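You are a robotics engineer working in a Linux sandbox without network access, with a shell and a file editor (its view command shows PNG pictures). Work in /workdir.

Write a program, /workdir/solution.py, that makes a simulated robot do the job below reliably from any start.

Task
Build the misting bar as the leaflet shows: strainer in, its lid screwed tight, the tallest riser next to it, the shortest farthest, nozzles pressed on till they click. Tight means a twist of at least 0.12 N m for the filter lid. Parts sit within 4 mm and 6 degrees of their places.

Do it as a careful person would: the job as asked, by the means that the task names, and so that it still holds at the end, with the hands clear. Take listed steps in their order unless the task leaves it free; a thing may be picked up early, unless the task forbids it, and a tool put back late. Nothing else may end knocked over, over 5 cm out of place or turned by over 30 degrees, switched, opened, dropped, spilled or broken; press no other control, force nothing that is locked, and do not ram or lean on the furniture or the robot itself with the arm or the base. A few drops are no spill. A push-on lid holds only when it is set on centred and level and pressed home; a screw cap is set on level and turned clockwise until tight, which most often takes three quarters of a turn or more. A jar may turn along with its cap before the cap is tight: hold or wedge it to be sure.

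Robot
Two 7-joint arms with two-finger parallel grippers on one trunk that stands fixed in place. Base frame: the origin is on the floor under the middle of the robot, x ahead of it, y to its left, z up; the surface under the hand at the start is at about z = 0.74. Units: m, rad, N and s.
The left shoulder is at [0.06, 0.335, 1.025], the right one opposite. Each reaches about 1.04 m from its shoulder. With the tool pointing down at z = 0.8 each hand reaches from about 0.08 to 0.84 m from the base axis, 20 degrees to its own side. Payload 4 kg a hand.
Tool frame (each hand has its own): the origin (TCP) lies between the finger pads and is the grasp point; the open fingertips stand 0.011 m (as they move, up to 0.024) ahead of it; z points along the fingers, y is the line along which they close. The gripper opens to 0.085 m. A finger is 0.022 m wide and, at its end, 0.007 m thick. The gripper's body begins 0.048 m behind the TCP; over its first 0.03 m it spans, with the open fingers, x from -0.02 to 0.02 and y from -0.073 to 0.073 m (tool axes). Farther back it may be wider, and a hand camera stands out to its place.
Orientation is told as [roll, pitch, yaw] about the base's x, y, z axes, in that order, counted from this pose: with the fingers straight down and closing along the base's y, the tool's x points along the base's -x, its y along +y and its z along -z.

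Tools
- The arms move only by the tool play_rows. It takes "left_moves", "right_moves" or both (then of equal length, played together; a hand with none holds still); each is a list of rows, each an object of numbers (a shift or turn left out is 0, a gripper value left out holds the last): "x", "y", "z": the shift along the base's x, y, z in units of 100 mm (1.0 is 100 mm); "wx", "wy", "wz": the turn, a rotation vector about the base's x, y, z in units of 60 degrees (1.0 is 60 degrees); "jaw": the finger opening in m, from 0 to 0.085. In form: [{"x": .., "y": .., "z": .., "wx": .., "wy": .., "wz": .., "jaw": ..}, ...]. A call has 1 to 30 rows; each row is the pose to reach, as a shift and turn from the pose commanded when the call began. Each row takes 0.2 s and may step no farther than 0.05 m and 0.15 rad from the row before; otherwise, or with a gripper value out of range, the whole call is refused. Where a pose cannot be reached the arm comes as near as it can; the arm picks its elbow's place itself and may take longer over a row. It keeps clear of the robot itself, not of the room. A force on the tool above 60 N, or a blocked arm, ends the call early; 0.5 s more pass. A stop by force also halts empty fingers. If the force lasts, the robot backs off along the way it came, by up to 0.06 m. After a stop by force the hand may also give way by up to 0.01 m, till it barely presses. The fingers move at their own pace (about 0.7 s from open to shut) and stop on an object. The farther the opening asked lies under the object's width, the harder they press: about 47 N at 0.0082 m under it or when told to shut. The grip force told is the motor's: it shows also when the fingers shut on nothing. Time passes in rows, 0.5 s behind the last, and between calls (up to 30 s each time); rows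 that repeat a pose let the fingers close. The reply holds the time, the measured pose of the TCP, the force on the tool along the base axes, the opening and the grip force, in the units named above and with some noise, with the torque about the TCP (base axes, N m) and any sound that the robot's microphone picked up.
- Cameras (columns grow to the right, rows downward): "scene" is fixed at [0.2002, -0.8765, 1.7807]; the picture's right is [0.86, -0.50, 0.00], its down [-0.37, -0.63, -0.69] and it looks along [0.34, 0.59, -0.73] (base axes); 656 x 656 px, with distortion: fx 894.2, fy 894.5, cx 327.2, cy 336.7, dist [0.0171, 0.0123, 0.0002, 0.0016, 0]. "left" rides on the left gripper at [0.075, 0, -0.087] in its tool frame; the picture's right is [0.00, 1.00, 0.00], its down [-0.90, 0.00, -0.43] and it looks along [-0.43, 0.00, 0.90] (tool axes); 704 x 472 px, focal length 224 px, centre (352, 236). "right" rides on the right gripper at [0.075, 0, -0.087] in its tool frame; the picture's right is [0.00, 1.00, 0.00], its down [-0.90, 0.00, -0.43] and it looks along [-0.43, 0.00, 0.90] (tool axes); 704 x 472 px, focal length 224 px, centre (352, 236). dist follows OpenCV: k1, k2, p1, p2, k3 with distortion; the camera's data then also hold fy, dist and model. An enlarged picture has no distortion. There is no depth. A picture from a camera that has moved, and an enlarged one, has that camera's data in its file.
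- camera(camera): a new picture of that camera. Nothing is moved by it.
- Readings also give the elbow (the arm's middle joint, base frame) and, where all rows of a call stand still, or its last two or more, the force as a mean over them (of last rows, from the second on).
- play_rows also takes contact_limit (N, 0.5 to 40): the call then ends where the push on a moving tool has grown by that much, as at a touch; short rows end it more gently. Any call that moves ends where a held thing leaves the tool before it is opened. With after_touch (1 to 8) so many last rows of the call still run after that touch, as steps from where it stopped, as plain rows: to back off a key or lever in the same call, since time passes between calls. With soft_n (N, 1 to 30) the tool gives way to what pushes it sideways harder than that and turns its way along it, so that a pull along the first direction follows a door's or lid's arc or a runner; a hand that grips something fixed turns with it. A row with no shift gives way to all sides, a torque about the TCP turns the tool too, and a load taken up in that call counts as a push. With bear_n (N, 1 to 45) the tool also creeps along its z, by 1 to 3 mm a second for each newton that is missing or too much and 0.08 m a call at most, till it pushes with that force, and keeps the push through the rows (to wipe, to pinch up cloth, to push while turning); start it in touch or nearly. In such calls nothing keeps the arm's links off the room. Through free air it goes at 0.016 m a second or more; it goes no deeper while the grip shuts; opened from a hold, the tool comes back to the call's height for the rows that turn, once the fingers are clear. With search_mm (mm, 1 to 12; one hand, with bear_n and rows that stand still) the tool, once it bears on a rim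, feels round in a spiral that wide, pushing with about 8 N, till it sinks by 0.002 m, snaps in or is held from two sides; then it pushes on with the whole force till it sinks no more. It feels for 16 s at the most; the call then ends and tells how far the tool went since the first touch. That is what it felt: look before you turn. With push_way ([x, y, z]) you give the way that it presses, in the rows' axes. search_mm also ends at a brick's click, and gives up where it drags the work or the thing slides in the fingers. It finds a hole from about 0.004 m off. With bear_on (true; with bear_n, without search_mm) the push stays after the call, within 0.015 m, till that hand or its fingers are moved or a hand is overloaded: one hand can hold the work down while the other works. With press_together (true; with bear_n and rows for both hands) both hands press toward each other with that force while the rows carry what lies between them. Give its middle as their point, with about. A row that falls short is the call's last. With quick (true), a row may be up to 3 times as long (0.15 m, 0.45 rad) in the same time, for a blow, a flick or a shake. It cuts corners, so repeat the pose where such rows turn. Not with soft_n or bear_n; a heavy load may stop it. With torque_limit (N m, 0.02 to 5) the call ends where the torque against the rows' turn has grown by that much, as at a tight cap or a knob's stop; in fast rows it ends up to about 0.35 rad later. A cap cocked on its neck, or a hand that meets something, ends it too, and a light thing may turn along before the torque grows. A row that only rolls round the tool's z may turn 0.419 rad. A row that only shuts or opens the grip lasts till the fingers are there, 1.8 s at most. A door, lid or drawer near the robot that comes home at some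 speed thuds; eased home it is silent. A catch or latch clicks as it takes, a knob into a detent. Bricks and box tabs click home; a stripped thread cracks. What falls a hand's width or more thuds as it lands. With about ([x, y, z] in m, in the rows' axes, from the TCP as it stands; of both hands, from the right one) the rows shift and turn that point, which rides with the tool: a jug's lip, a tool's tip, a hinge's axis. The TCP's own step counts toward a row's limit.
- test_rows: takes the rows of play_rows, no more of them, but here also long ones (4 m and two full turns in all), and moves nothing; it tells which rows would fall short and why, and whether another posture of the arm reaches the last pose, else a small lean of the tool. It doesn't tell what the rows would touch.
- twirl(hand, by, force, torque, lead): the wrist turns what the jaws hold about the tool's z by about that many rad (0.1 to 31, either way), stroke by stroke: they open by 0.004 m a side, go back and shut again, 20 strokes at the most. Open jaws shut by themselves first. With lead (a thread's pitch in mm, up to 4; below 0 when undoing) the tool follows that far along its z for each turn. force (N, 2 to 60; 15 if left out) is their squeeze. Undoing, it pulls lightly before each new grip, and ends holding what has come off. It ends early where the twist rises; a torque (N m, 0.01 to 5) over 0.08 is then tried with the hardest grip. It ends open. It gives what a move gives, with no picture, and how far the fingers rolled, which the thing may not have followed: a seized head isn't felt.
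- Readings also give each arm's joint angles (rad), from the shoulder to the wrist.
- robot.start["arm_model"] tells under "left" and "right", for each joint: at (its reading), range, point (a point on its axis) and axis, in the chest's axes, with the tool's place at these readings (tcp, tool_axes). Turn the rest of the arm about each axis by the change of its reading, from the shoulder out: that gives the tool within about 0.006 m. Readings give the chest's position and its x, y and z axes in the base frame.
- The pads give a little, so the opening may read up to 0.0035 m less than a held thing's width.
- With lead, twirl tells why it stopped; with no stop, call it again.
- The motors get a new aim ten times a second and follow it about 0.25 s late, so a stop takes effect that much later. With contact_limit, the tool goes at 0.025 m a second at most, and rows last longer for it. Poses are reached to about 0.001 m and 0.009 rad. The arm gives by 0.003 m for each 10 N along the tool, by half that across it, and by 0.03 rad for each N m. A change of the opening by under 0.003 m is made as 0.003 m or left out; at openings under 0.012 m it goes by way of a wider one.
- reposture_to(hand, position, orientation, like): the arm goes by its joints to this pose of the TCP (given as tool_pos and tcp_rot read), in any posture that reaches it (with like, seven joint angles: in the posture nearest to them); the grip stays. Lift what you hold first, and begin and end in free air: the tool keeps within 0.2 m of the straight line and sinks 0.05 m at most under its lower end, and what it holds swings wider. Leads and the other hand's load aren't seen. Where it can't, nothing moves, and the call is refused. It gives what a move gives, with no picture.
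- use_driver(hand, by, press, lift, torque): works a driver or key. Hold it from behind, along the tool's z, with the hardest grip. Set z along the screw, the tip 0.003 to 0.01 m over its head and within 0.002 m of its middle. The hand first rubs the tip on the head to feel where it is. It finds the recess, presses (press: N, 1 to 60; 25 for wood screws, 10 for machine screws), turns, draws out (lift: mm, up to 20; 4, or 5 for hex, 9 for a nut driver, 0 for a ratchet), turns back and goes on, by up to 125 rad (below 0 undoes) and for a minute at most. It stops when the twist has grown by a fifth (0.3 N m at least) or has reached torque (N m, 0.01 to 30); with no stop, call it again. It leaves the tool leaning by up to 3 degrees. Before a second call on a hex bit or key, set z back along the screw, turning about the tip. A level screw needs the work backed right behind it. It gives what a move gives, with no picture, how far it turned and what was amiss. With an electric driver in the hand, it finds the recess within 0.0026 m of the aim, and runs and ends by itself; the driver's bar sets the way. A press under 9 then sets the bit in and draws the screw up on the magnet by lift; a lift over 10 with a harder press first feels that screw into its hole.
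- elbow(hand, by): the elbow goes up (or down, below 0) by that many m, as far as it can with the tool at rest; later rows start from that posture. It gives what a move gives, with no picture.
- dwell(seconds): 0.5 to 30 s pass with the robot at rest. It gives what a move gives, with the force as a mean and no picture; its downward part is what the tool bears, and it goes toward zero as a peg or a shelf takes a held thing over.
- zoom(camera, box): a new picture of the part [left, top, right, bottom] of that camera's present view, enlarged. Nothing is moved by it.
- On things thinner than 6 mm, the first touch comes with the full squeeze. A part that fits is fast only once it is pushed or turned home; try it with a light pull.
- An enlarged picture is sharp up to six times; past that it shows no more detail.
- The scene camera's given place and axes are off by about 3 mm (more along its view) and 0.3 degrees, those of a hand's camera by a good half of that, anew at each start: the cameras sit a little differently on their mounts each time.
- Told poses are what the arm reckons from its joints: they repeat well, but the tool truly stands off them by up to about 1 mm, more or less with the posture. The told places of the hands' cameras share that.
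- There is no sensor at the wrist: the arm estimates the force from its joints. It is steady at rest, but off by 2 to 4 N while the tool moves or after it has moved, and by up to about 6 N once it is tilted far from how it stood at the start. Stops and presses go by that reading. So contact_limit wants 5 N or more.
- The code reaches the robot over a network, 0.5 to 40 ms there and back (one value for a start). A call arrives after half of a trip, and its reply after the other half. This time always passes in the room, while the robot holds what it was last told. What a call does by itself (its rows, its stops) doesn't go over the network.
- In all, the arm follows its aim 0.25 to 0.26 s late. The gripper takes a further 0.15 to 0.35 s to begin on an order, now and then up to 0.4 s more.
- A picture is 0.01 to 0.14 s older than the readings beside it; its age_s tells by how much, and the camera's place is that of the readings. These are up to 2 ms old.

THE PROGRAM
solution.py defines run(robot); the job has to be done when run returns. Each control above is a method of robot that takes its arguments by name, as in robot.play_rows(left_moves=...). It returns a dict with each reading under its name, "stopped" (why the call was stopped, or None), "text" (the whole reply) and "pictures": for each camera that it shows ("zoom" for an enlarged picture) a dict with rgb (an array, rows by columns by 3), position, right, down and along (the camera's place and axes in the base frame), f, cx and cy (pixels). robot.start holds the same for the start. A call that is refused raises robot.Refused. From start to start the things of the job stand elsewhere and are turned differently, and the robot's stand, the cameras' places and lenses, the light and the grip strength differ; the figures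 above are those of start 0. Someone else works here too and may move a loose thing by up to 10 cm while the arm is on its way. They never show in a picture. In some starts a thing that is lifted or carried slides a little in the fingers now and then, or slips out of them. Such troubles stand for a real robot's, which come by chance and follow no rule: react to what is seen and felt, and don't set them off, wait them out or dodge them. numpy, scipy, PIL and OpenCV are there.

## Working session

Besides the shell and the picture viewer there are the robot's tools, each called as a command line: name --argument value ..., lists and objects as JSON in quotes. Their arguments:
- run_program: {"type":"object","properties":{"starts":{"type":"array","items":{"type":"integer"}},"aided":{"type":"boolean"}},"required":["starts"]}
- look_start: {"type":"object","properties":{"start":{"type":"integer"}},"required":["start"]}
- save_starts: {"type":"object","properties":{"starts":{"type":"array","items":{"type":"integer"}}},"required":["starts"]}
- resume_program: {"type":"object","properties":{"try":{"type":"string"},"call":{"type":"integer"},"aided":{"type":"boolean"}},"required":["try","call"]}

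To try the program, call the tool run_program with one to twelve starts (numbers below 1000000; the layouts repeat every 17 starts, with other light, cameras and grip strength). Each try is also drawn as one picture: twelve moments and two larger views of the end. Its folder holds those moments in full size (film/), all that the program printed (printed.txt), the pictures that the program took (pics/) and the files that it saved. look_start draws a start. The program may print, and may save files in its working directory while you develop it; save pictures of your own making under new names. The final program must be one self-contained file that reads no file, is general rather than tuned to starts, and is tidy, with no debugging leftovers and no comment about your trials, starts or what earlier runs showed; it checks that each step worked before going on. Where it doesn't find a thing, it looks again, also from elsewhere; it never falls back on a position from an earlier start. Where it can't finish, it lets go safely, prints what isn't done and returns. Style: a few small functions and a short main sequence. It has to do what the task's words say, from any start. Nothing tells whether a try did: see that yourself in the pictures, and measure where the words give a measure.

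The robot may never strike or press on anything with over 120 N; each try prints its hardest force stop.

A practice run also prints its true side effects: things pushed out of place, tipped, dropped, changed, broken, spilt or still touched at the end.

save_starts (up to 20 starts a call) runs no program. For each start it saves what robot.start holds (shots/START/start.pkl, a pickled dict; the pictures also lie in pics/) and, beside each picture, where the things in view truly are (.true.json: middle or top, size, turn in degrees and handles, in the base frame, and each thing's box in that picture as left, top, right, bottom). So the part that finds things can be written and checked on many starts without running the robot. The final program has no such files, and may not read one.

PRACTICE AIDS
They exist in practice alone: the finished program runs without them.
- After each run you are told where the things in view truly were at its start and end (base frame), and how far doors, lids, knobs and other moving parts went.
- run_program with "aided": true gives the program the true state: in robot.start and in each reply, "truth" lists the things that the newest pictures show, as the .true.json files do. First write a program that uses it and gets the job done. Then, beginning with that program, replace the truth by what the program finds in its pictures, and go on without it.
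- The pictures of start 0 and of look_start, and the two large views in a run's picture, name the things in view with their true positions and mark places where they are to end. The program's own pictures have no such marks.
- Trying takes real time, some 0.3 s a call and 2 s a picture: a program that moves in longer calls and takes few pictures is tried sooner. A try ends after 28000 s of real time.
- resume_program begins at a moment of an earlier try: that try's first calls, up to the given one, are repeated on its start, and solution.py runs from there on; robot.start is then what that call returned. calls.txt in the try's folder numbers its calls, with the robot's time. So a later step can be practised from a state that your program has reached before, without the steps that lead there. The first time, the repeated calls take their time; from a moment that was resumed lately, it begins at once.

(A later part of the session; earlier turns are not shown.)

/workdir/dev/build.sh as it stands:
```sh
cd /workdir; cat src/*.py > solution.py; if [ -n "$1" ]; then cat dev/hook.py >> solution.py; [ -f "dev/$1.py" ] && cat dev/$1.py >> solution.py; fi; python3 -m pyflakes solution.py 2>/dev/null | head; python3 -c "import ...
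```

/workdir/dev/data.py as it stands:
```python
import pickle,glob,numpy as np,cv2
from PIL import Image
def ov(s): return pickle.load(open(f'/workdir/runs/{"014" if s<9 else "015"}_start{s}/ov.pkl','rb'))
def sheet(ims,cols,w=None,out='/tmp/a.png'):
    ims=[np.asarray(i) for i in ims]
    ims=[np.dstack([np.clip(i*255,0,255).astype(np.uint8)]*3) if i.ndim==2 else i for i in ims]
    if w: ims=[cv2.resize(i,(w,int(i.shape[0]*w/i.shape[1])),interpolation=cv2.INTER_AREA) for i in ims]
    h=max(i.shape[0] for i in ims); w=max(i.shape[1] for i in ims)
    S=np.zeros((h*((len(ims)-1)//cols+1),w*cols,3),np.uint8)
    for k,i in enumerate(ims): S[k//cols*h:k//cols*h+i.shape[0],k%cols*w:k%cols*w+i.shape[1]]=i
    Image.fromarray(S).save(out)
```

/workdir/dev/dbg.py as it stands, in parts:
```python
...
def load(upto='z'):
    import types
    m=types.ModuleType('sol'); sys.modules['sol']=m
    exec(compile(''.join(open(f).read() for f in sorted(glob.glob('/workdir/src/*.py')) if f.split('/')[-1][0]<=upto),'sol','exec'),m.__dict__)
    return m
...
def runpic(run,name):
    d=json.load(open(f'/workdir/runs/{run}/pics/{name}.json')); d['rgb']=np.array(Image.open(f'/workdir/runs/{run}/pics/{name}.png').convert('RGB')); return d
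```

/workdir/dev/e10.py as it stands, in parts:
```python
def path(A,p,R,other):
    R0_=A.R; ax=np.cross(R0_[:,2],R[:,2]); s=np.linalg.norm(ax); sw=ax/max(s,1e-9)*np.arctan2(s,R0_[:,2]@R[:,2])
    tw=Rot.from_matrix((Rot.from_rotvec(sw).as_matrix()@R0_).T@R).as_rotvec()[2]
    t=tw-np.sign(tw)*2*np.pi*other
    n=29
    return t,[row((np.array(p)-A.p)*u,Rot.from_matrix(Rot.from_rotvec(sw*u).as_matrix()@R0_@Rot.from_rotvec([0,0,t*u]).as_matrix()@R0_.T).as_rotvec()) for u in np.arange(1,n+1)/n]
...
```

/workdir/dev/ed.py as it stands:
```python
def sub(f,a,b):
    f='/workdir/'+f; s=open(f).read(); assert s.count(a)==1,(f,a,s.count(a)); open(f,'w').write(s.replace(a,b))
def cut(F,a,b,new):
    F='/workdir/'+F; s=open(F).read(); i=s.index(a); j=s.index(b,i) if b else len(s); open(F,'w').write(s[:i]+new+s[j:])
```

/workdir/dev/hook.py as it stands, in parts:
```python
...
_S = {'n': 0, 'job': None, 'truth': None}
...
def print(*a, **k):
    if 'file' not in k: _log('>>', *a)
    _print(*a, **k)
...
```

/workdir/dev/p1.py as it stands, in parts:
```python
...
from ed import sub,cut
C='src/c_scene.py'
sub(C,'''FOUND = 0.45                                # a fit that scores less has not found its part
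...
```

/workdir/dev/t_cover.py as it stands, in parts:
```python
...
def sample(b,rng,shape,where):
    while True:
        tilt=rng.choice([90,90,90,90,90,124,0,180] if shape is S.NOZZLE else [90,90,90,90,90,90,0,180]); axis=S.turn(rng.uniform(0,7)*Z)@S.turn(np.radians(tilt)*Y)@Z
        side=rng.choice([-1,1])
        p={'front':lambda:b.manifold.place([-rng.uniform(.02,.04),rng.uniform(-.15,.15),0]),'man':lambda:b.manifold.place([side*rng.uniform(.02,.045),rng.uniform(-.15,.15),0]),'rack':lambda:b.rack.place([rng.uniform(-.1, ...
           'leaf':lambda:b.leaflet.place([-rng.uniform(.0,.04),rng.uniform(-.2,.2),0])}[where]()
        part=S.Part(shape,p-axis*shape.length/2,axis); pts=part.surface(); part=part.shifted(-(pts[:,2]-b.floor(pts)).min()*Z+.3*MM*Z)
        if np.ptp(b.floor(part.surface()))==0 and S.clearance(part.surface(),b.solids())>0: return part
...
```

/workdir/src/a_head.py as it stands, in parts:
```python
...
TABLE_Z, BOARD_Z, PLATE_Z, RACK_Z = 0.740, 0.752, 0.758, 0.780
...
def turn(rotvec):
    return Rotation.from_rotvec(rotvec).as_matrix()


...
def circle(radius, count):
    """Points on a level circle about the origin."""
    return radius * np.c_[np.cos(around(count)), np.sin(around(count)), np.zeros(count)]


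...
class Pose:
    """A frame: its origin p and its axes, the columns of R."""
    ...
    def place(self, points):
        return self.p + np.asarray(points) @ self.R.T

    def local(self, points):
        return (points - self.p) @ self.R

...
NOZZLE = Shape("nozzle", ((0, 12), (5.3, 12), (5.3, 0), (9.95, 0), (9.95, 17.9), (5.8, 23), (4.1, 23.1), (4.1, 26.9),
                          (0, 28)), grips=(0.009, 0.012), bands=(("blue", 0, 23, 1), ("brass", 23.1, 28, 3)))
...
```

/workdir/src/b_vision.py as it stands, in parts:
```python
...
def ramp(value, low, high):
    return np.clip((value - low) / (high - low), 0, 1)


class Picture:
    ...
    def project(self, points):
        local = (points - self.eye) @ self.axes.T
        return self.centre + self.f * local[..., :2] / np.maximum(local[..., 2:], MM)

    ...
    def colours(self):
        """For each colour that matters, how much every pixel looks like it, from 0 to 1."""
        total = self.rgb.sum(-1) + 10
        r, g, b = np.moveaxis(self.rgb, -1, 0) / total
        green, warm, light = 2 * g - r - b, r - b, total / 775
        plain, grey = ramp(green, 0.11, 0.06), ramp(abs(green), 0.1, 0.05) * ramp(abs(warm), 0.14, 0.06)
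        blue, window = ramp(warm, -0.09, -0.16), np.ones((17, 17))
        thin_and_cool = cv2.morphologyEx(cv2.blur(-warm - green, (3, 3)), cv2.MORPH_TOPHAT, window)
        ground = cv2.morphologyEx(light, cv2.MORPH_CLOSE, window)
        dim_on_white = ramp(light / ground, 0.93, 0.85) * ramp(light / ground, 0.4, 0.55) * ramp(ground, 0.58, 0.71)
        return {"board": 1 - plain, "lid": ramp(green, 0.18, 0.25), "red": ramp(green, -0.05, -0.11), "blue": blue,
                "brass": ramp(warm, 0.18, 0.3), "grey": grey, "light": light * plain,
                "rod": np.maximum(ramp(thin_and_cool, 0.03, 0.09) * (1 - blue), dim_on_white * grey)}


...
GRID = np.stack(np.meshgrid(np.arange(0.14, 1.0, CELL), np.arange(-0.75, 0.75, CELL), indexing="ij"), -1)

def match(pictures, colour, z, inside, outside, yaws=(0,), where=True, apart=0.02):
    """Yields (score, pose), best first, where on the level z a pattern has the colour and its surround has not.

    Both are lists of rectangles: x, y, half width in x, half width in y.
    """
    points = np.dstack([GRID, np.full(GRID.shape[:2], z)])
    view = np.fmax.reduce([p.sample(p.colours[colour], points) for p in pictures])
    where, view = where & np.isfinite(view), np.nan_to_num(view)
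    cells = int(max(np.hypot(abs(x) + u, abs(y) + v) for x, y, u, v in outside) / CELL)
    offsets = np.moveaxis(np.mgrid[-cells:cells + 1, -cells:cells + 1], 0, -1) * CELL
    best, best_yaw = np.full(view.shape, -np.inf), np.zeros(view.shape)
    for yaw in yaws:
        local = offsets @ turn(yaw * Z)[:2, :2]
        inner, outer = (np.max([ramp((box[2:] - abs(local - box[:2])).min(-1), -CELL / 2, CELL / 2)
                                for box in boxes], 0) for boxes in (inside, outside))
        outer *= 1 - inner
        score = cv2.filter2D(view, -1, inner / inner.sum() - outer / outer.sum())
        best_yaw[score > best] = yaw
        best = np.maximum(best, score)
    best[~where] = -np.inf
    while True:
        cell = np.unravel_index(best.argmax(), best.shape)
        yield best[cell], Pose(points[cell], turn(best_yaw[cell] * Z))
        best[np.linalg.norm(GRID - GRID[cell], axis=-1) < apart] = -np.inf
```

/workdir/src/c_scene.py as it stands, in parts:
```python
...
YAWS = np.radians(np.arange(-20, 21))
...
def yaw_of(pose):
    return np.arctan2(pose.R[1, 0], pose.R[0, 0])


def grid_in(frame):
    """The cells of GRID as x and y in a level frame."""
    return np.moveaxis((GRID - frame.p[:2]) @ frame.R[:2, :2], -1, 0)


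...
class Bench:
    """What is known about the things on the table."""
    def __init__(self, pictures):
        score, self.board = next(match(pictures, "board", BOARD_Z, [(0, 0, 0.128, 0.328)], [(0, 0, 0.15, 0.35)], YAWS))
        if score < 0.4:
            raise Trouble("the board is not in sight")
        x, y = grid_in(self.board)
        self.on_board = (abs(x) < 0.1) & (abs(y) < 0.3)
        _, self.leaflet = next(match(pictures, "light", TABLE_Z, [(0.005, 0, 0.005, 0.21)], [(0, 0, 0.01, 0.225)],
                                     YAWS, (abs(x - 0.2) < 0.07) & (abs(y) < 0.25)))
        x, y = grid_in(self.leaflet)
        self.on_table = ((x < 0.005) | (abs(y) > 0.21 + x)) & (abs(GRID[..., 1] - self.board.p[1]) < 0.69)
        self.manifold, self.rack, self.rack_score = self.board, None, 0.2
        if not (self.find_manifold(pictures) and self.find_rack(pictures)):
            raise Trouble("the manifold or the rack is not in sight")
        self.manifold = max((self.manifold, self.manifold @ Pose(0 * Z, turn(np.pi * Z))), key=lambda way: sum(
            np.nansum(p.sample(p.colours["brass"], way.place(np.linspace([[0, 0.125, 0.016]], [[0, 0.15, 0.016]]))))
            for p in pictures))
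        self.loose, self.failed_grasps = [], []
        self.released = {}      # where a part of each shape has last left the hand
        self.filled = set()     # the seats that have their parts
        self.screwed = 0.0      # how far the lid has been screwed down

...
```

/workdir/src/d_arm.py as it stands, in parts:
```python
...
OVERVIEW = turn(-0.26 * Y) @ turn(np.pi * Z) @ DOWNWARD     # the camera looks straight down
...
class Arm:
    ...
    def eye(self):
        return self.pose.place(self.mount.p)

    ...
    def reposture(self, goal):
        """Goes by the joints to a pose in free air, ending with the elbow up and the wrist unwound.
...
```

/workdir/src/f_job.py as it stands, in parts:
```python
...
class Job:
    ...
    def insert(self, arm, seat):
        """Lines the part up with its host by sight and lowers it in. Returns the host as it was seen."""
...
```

View /workdir/runs/046_start205/film.png

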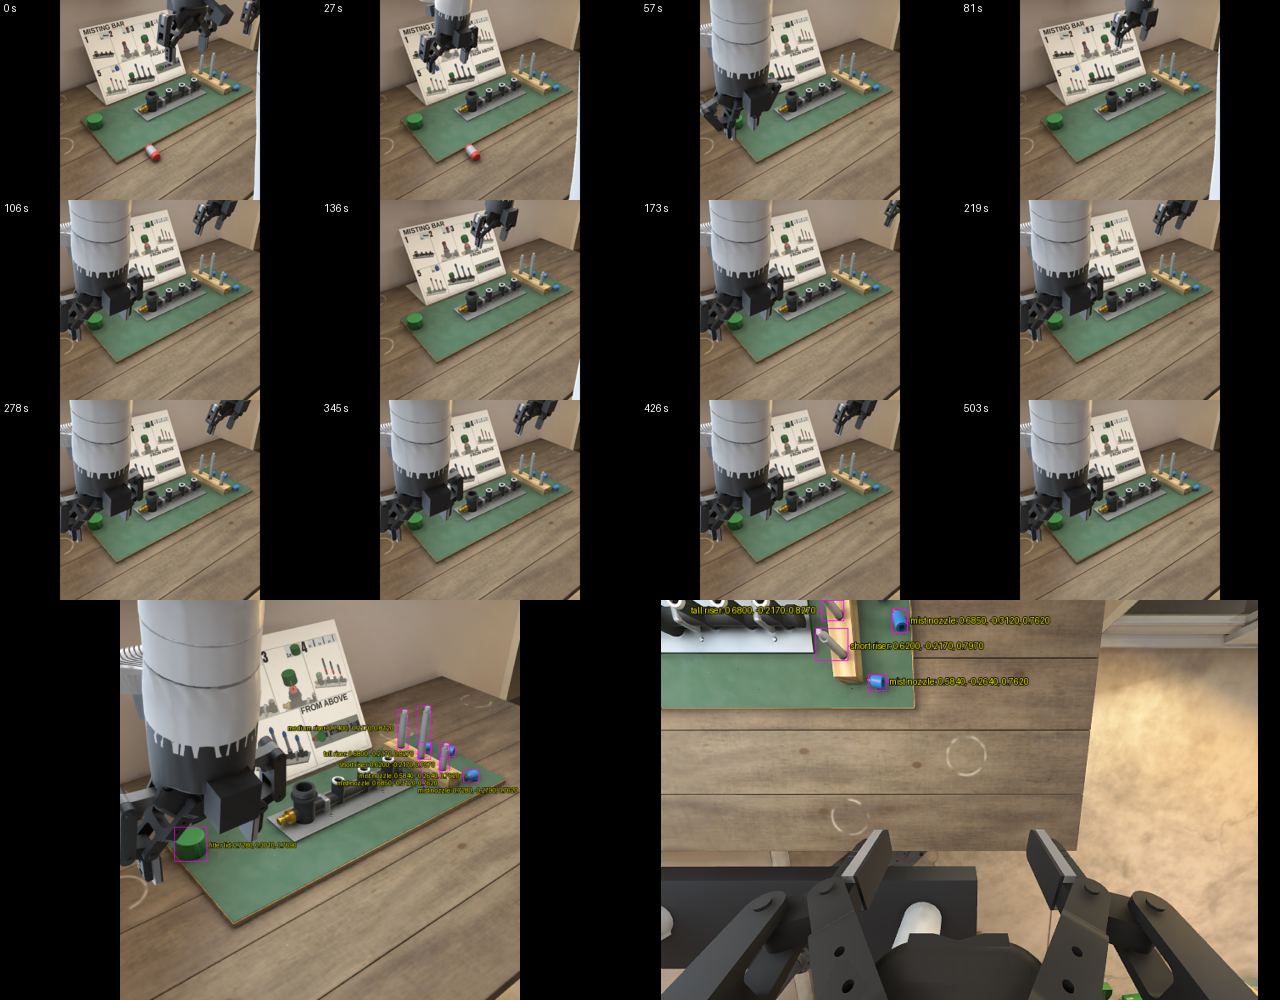

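View /workdir/runs/046_start201/film.png

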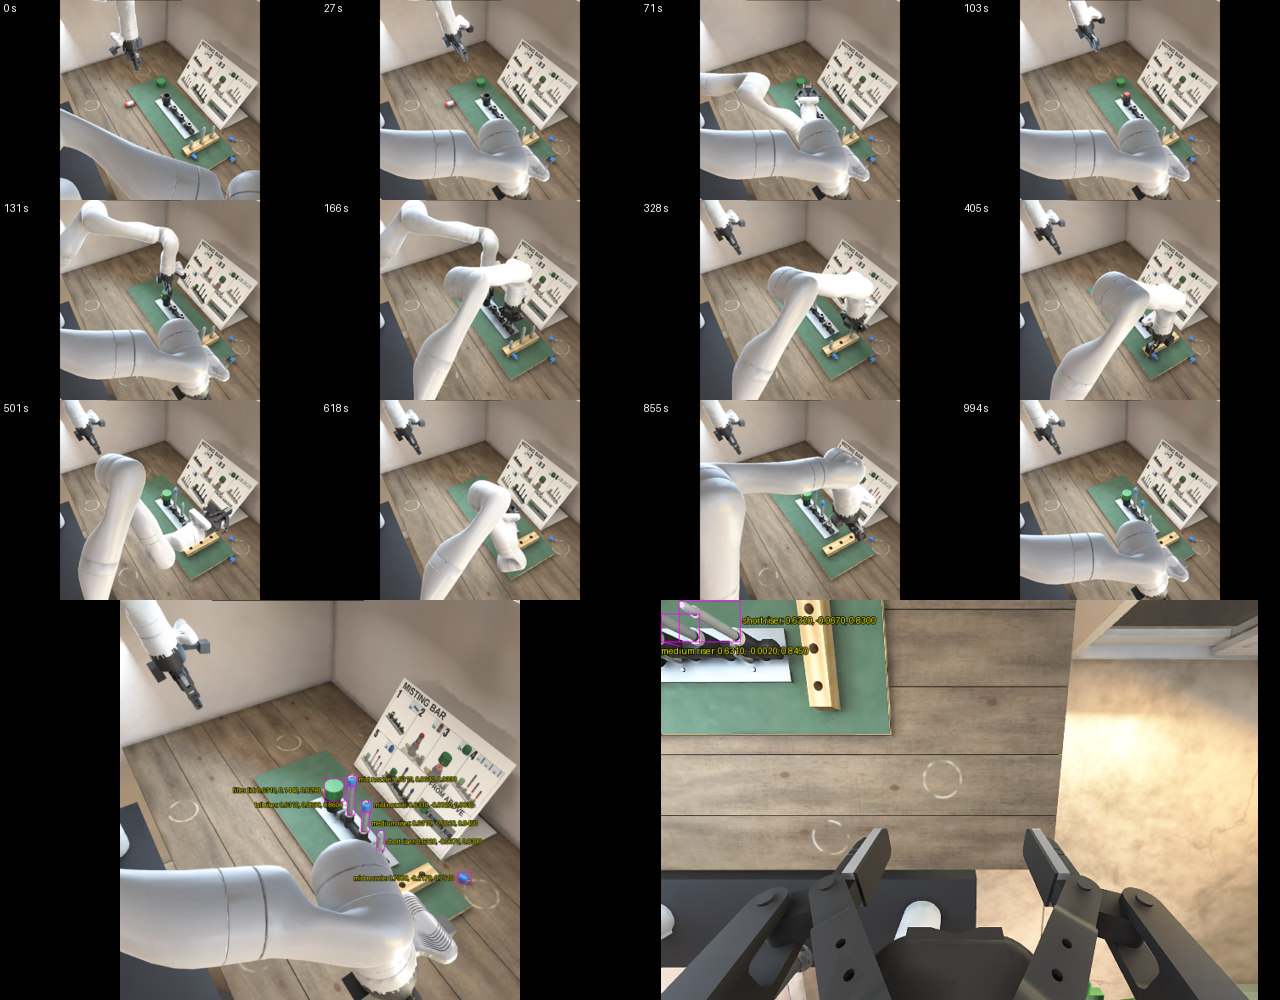

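```bash
cd /workdir && cat > dev/t_201.py <<'E'
import sys; sys.path.insert(0,'/workdir/dev')
from dbg import *
import itertools
S=load(); r='046_start201'
P=[S.Picture(runpic(r,'007_left')),S.Picture(runpic(r,'008_right'))]
b=S.Bench(P); print('leaflet',b.leaflet.p,np.degrees(S.yaw_of(b.leaflet)),'board',b.board.p, 'nozzle in leaflet frame',b.leaflet.local(np.array([.79,-.217,.74])))
ims=[]
for n in ['542_right','549_right','552_right','556_right']:
    p=S.Picture(runpic(r,n)); size=.9*S.NOZZLE.radius
    for where in (b.on_table,True):
        ms=list(itertools.islice(S.match([p],'blue',.77,[(0,0,size,size)],[(0,0,2*size,2*size)],where=where,apart=2*size),5))
        print(n,p.eye,' '.join('%.2f(%d,%d)'%(s,*q.p[:2]*1e3) for s,q in ms))
for p in P:
    im=p.rgb.astype(np.uint8).copy()
    e=cv2.morphologyEx(b.on_table.astype(np.uint8),cv2.MORPH_GRADIENT,np.ones((2,2)))>0
    for u in p.project(np.c_[S.GRID[e],np.full(e.sum(),.74)]): cv2.circle(im,(int(np.clip(u[0],-9,999)),int(np.clip(u[1],-9,999))),1,(255,0,0),-1)
    ims.append(im)
Image.fromarray(np.hstack(ims)).save('/tmp/a.png')
E
python3 dev/t_201.py; python3 - <<'E'
from PIL import Image
import numpy as np
ims=[np.array(Image.open(f'/workdir/runs/046_start205/pics/{n}.png').convert('RGB')) for n in ('063_left','080_left')]
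Image.fromarray(np.hstack(ims)).save('/tmp/b.png')
E
```

```text
leaflet [ 0.754 -0.054  0.74 ] 0.0 board [0.622 0.048 0.752] nozzle in leaflet frame [ 0.036 -0.163  0.   ]
542_right [ 0.602 -0.259  1.153] 0.56(646,112) 0.54(648,308) 0.50(648,264) 0.48(642,140) 0.41(666,302)
542_right [ 0.602 -0.259  1.153] 0.86(780,-215) 0.56(646,112) 0.54(648,308) 0.50(648,264) 0.48(642,140)
549_right [ 0.63  -0.42   1.153] 0.00(718,-213) 0.00(654,-219) 0.00(772,-285) 0.00(656,104) 0.00(746,-207)
549_right [ 0.63  -0.42   1.153] 0.82(782,-221) 0.10(846,102) 0.02(828,-19) 0.01(828,-51) 0.01(826,-83)
552_right [ 0.651 -0.079  1.154] 0.61(626,30) 0.49(628,168) 0.48(626,150) 0.44(610,166) 0.32(638,44)
552_right [ 0.651 -0.079  1.154] 0.81(782,-205) 0.67(904,254) 0.61(626,30) 0.49(628,168) 0.48(626,150)
556_right [ 0.43  -0.3    1.154] 0.00(606,114) 0.00(618,128) 0.00(606,-135) 0.00(608,-7) 0.00(608,144)
556_right [ 0.43  -0.3    1.154] 0.00(606,114) 0.00(618,128) 0.00(606,-135) 0.00(608,-7) 0.00(608,144)
```

View /tmp/a.png

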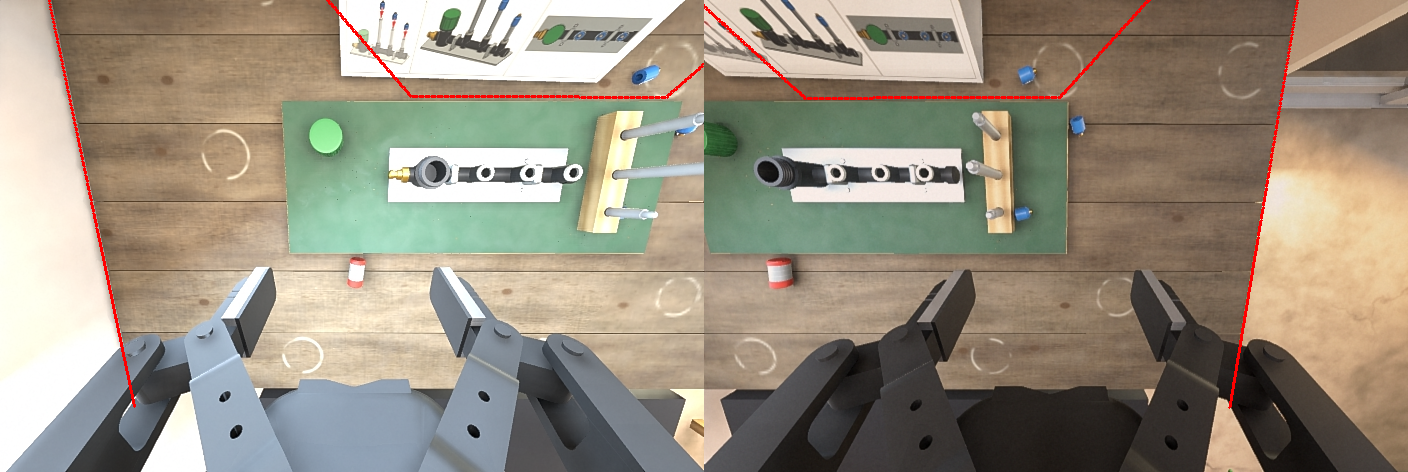

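View /tmp/b.png

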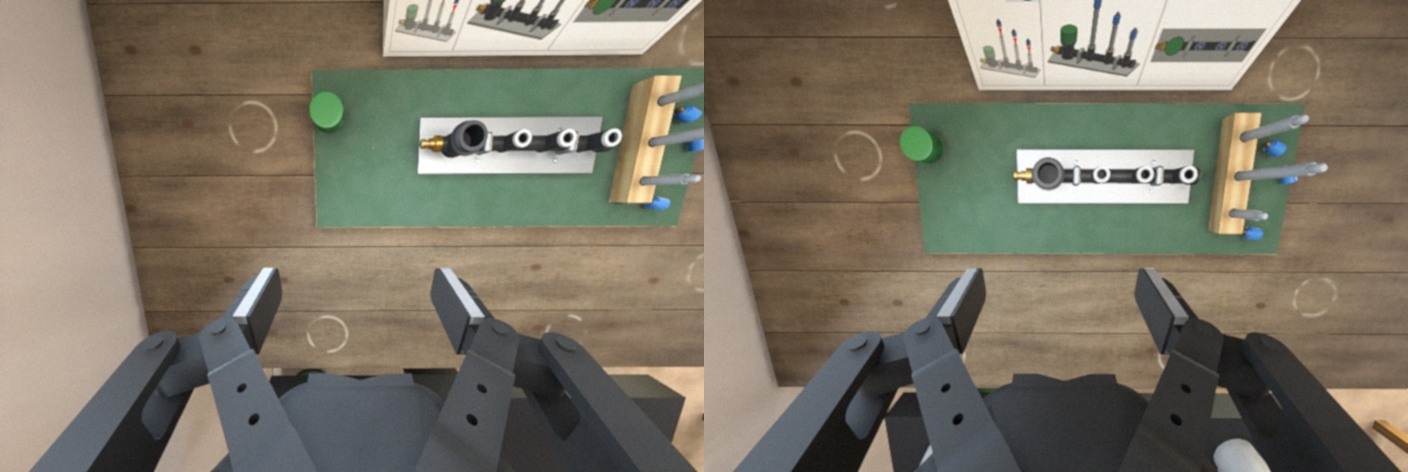

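```bash
cd /workdir && cat > dev/t_leaf.py <<'E'
import sys; sys.path.insert(0,'/workdir/dev')
from dbg import *
import itertools,collections
S=load(); R=collections.defaultdict(list)
for run in sorted(glob.glob('/workdir/runs/04[2-6]_start*')):
    r=run.split('/')[-1]
    names=[f.split('/')[-1][:-4] for f in sorted(glob.glob(run+'/pics/*.png'))]
    L=[n for n in names if n.endswith('left')][2]; Rr=[n for n in names if n.endswith('right')][2]
    P=[S.Picture(runpic(r,L)),S.Picture(runpic(r,Rr))]
    b=S.Bench(P); x,y=S.grid_in(b.board); out=[]
    for p in P: p.colours['paper']=p.rgb.min(-1)/255
    for col in sys.argv[1:]:
        ms=list(itertools.islice(S.match(P,col,S.TABLE_Z,[(0.005,0,0.005,0.21)],[(0,0,0.01,0.225)],S.YAWS,(abs(x-.2)<.07)&(abs(y)<.25),apart=.08),40))
        s,q=ms[0]; s2=next((s for s,o in ms if abs(o.p[0]-q.p[0])>.015),0)
        out.append('%.2f/%.2f(%d,%d,%d)'%(s,s2,*(b.board.local(q.p)[:2]*1e3),round(np.degrees(S.yaw_of(q)))))
    R[int(r[9:])%17].append(out)
for k in sorted(R):
    print(k,' || '.join(' '.join(o[i] for o in R[k]) for i in range(len(sys.argv)-1)))
E
python3 dev/t_leaf.py light paper; python3 - <<'E'
import sys; sys.path.insert(0,'/workdir/dev')
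from dbg import *
S=load(); r='046_start205'
for f in sorted(glob.glob(f'/workdir/runs/{r}/pics/*.png'))[8:]:
    n=f.split('/')[-1][:-4]
    if 'zoom' in n or int(n[:3])>200: continue
    p=S.Picture(runpic(r,n)); red=cv2.blur(p.colours['red'],(5,5)); red[:100]=0
    print(n,p.eye[:2].round(2),'%.2f'%red.max(),np.unravel_index(red.argmax(),red.shape)[::-1][0],np.unravel_index(red.argmax(),red.shape)[0],end=' | ')
E
```

```text
0 0.46/0.17(132,-108,0) 0.35/0.28(160,14,-1) 0.42/0.34(160,20,-2) || 0.47/0.12(160,18,-2) 0.37/0.13(160,-10,-1) 0.43/0.15(160,20,-2)
1 0.39/0.37(156,16,0) 0.41/0.27(152,6,0) 0.36/0.30(152,0,0) 0.35/0.29(152,-4,0) || 0.42/0.08(156,16,0) 0.41/0.03(152,4,0) 0.38/0.07(152,-2,0) 0.37/0.03(152,-6,0)
2 0.32/0.23(160,76,-2) 0.31/0.26(160,76,-2) 0.33/0.24(160,74,-2) 0.38/0.31(160,74,-2) || 0.33/0.01(160,76,-2) 0.35/0.04(160,76,-2) 0.33/0.01(160,74,-2) 0.39/0.10(160,74,-2)
3 0.34/0.23(158,8,1) 0.37/0.33(158,4,1) || 0.33/0.03(158,8,1) 0.38/0.04(158,-26,2)
4 0.34/0.29(154,-36,-1) 0.33/0.25(152,-30,-1) || 0.36/0.04(152,-40,-1) 0.35/0.03(152,-28,-1)
5 0.42/0.33(164,30,-1) 0.37/0.32(162,30,-1) 0.37/0.27(156,26,-1) || 0.44/0.19(164,30,-1) 0.39/0.16(162,30,-1) 0.39/0.15(156,26,-1)
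6 0.43/0.41(162,-12,2) 0.43/0.31(162,-6,2) || 0.49/0.09(162,-14,2) 0.46/0.02(162,-6,2)
7 0.42/0.34(154,-24,-2) 0.36/0.32(158,-28,-1) 0.36/0.33(156,-16,-2) || 0.45/0.20(154,-24,-2) 0.37/0.18(158,-28,-1) 0.40/0.18(156,-16,-2)
8 0.36/0.26(166,16,2) 0.40/0.33(166,12,2) || 0.38/0.06(166,16,2) 0.43/0.10(166,12,2)
9 0.42/0.31(152,-4,0) 0.40/0.33(154,2,0) 0.42/0.31(154,12,0) || 0.44/0.04(152,-4,0) 0.41/0.03(154,0,0) 0.45/0.12(154,12,0)
10 0.34/0.27(164,94,-1) 0.37/0.29(162,94,-1) 0.37/0.28(162,80,-1) || 0.36/0.09(164,94,-1) 0.38/0.09(162,94,-1) 0.39/-inf(162,80,-1)
11 0.32/0.22(162,-26,2) 0.40/0.34(164,-2,2) 0.42/0.36(160,-12,3) || 0.33/0.03(160,-4,2) 0.43/0.04(164,-2,2) 0.43/0.08(160,-14,3)
12 0.40/0.36(164,2,-1) || 0.42/-inf(164,2,-1)
13 0.32/0.18(156,-8,0) 0.41/0.33(156,-4,-1) 0.39/0.26(154,-34,0) || 0.34/0.03(156,-8,0) 0.43/0.03(156,-4,-1) 0.40/0.02(154,-34,0)
14 0.41/0.37(166,40,-2) 0.39/0.39(134,90,0) 0.45/0.20(132,-102,0) || 0.45/0.19(166,40,-2) 0.42/0.18(168,10,-1) 0.48/0.18(164,10,-1)
15 0.35/0.33(168,-46,-1) 0.38/0.33(168,-54,-1) 0.35/0.30(168,-52,0) || 0.38/0.13(168,-46,-1) 0.40/0.11(168,-52,-1) 0.36/0.11(168,-52,0)
16 0.41/0.35(158,0,-2) 0.37/0.25(158,0,-2) || 0.44/0.01(158,0,-2) 0.39/0.02(158,0,-2)
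024_left [0.6  0.26] 1.00 370 235 | 055_right [ 0.6  -0.26] 0.57 210 415 | 063_left [0.6  0.26] 0.08 253 420 | 066_left [0.6  0.26] 0.12 473 419 | 076_left [0.63 0.42] 0.47 471 421 | 080_left [0.65 0.08] 0.13 253 420 | 090_left [0.43 0.3 ] 0.08 171 391 | 098_right [ 0.6  -0.26] 0.50 82 470 | 109_right [ 0.63 -0.42] 0.79 589 471 | 120_right [ 0.65 -0.08] 0.57 100 459 | 132_right [ 0.43 -0.3 ] 0.52 572 400 | 139_right [ 0.6  -0.26] 0.63 105 471 | 146_left [0.6  0.26] 0.12 251 421 | 151_left [0.63 0.42] 0.54 175 398 | 155_left [0.65 0.08] 0.19 239 388 | 165_left [0.43 0.3 ] 0.09 552 376 | 171_left [0.6  0.26] 0.07 471 131 | 183_right [ 0.63 -0.42] 0.68 149 368 | 192_right [ 0.65 -0.08] 0.54 142 373 | 
```

```bash
cd /workdir && python3 - <<'E'
import glob,json,collections
D=collections.defaultdict(set)
for f in glob.glob('/workdir/runs/0[0-4]*_start*/pics/00*.true.json')+glob.glob('/workdir/shots/*/pics/*.true.json'):
    try: T=json.load(open(f))
    except Exception: continue
    T=T if isinstance(T,list) else T.get('things',[])
    s=f.split('/')[-3]; s=int(s.split('start')[-1])
    B=[t for t in T if 'board' in t['name']]
    for t in T:
        if 'leaflet' in t['name']: D[s%17].add(str({k:v for k,v in t.items() if k not in('name','box','box_px')})[:170]+(' board %s'%B[0]['centre'][:2] if B else ''))
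for k in sorted(D): print(k,sorted(D[k],key=len)[-1])
E
```

```text
(no output)
```

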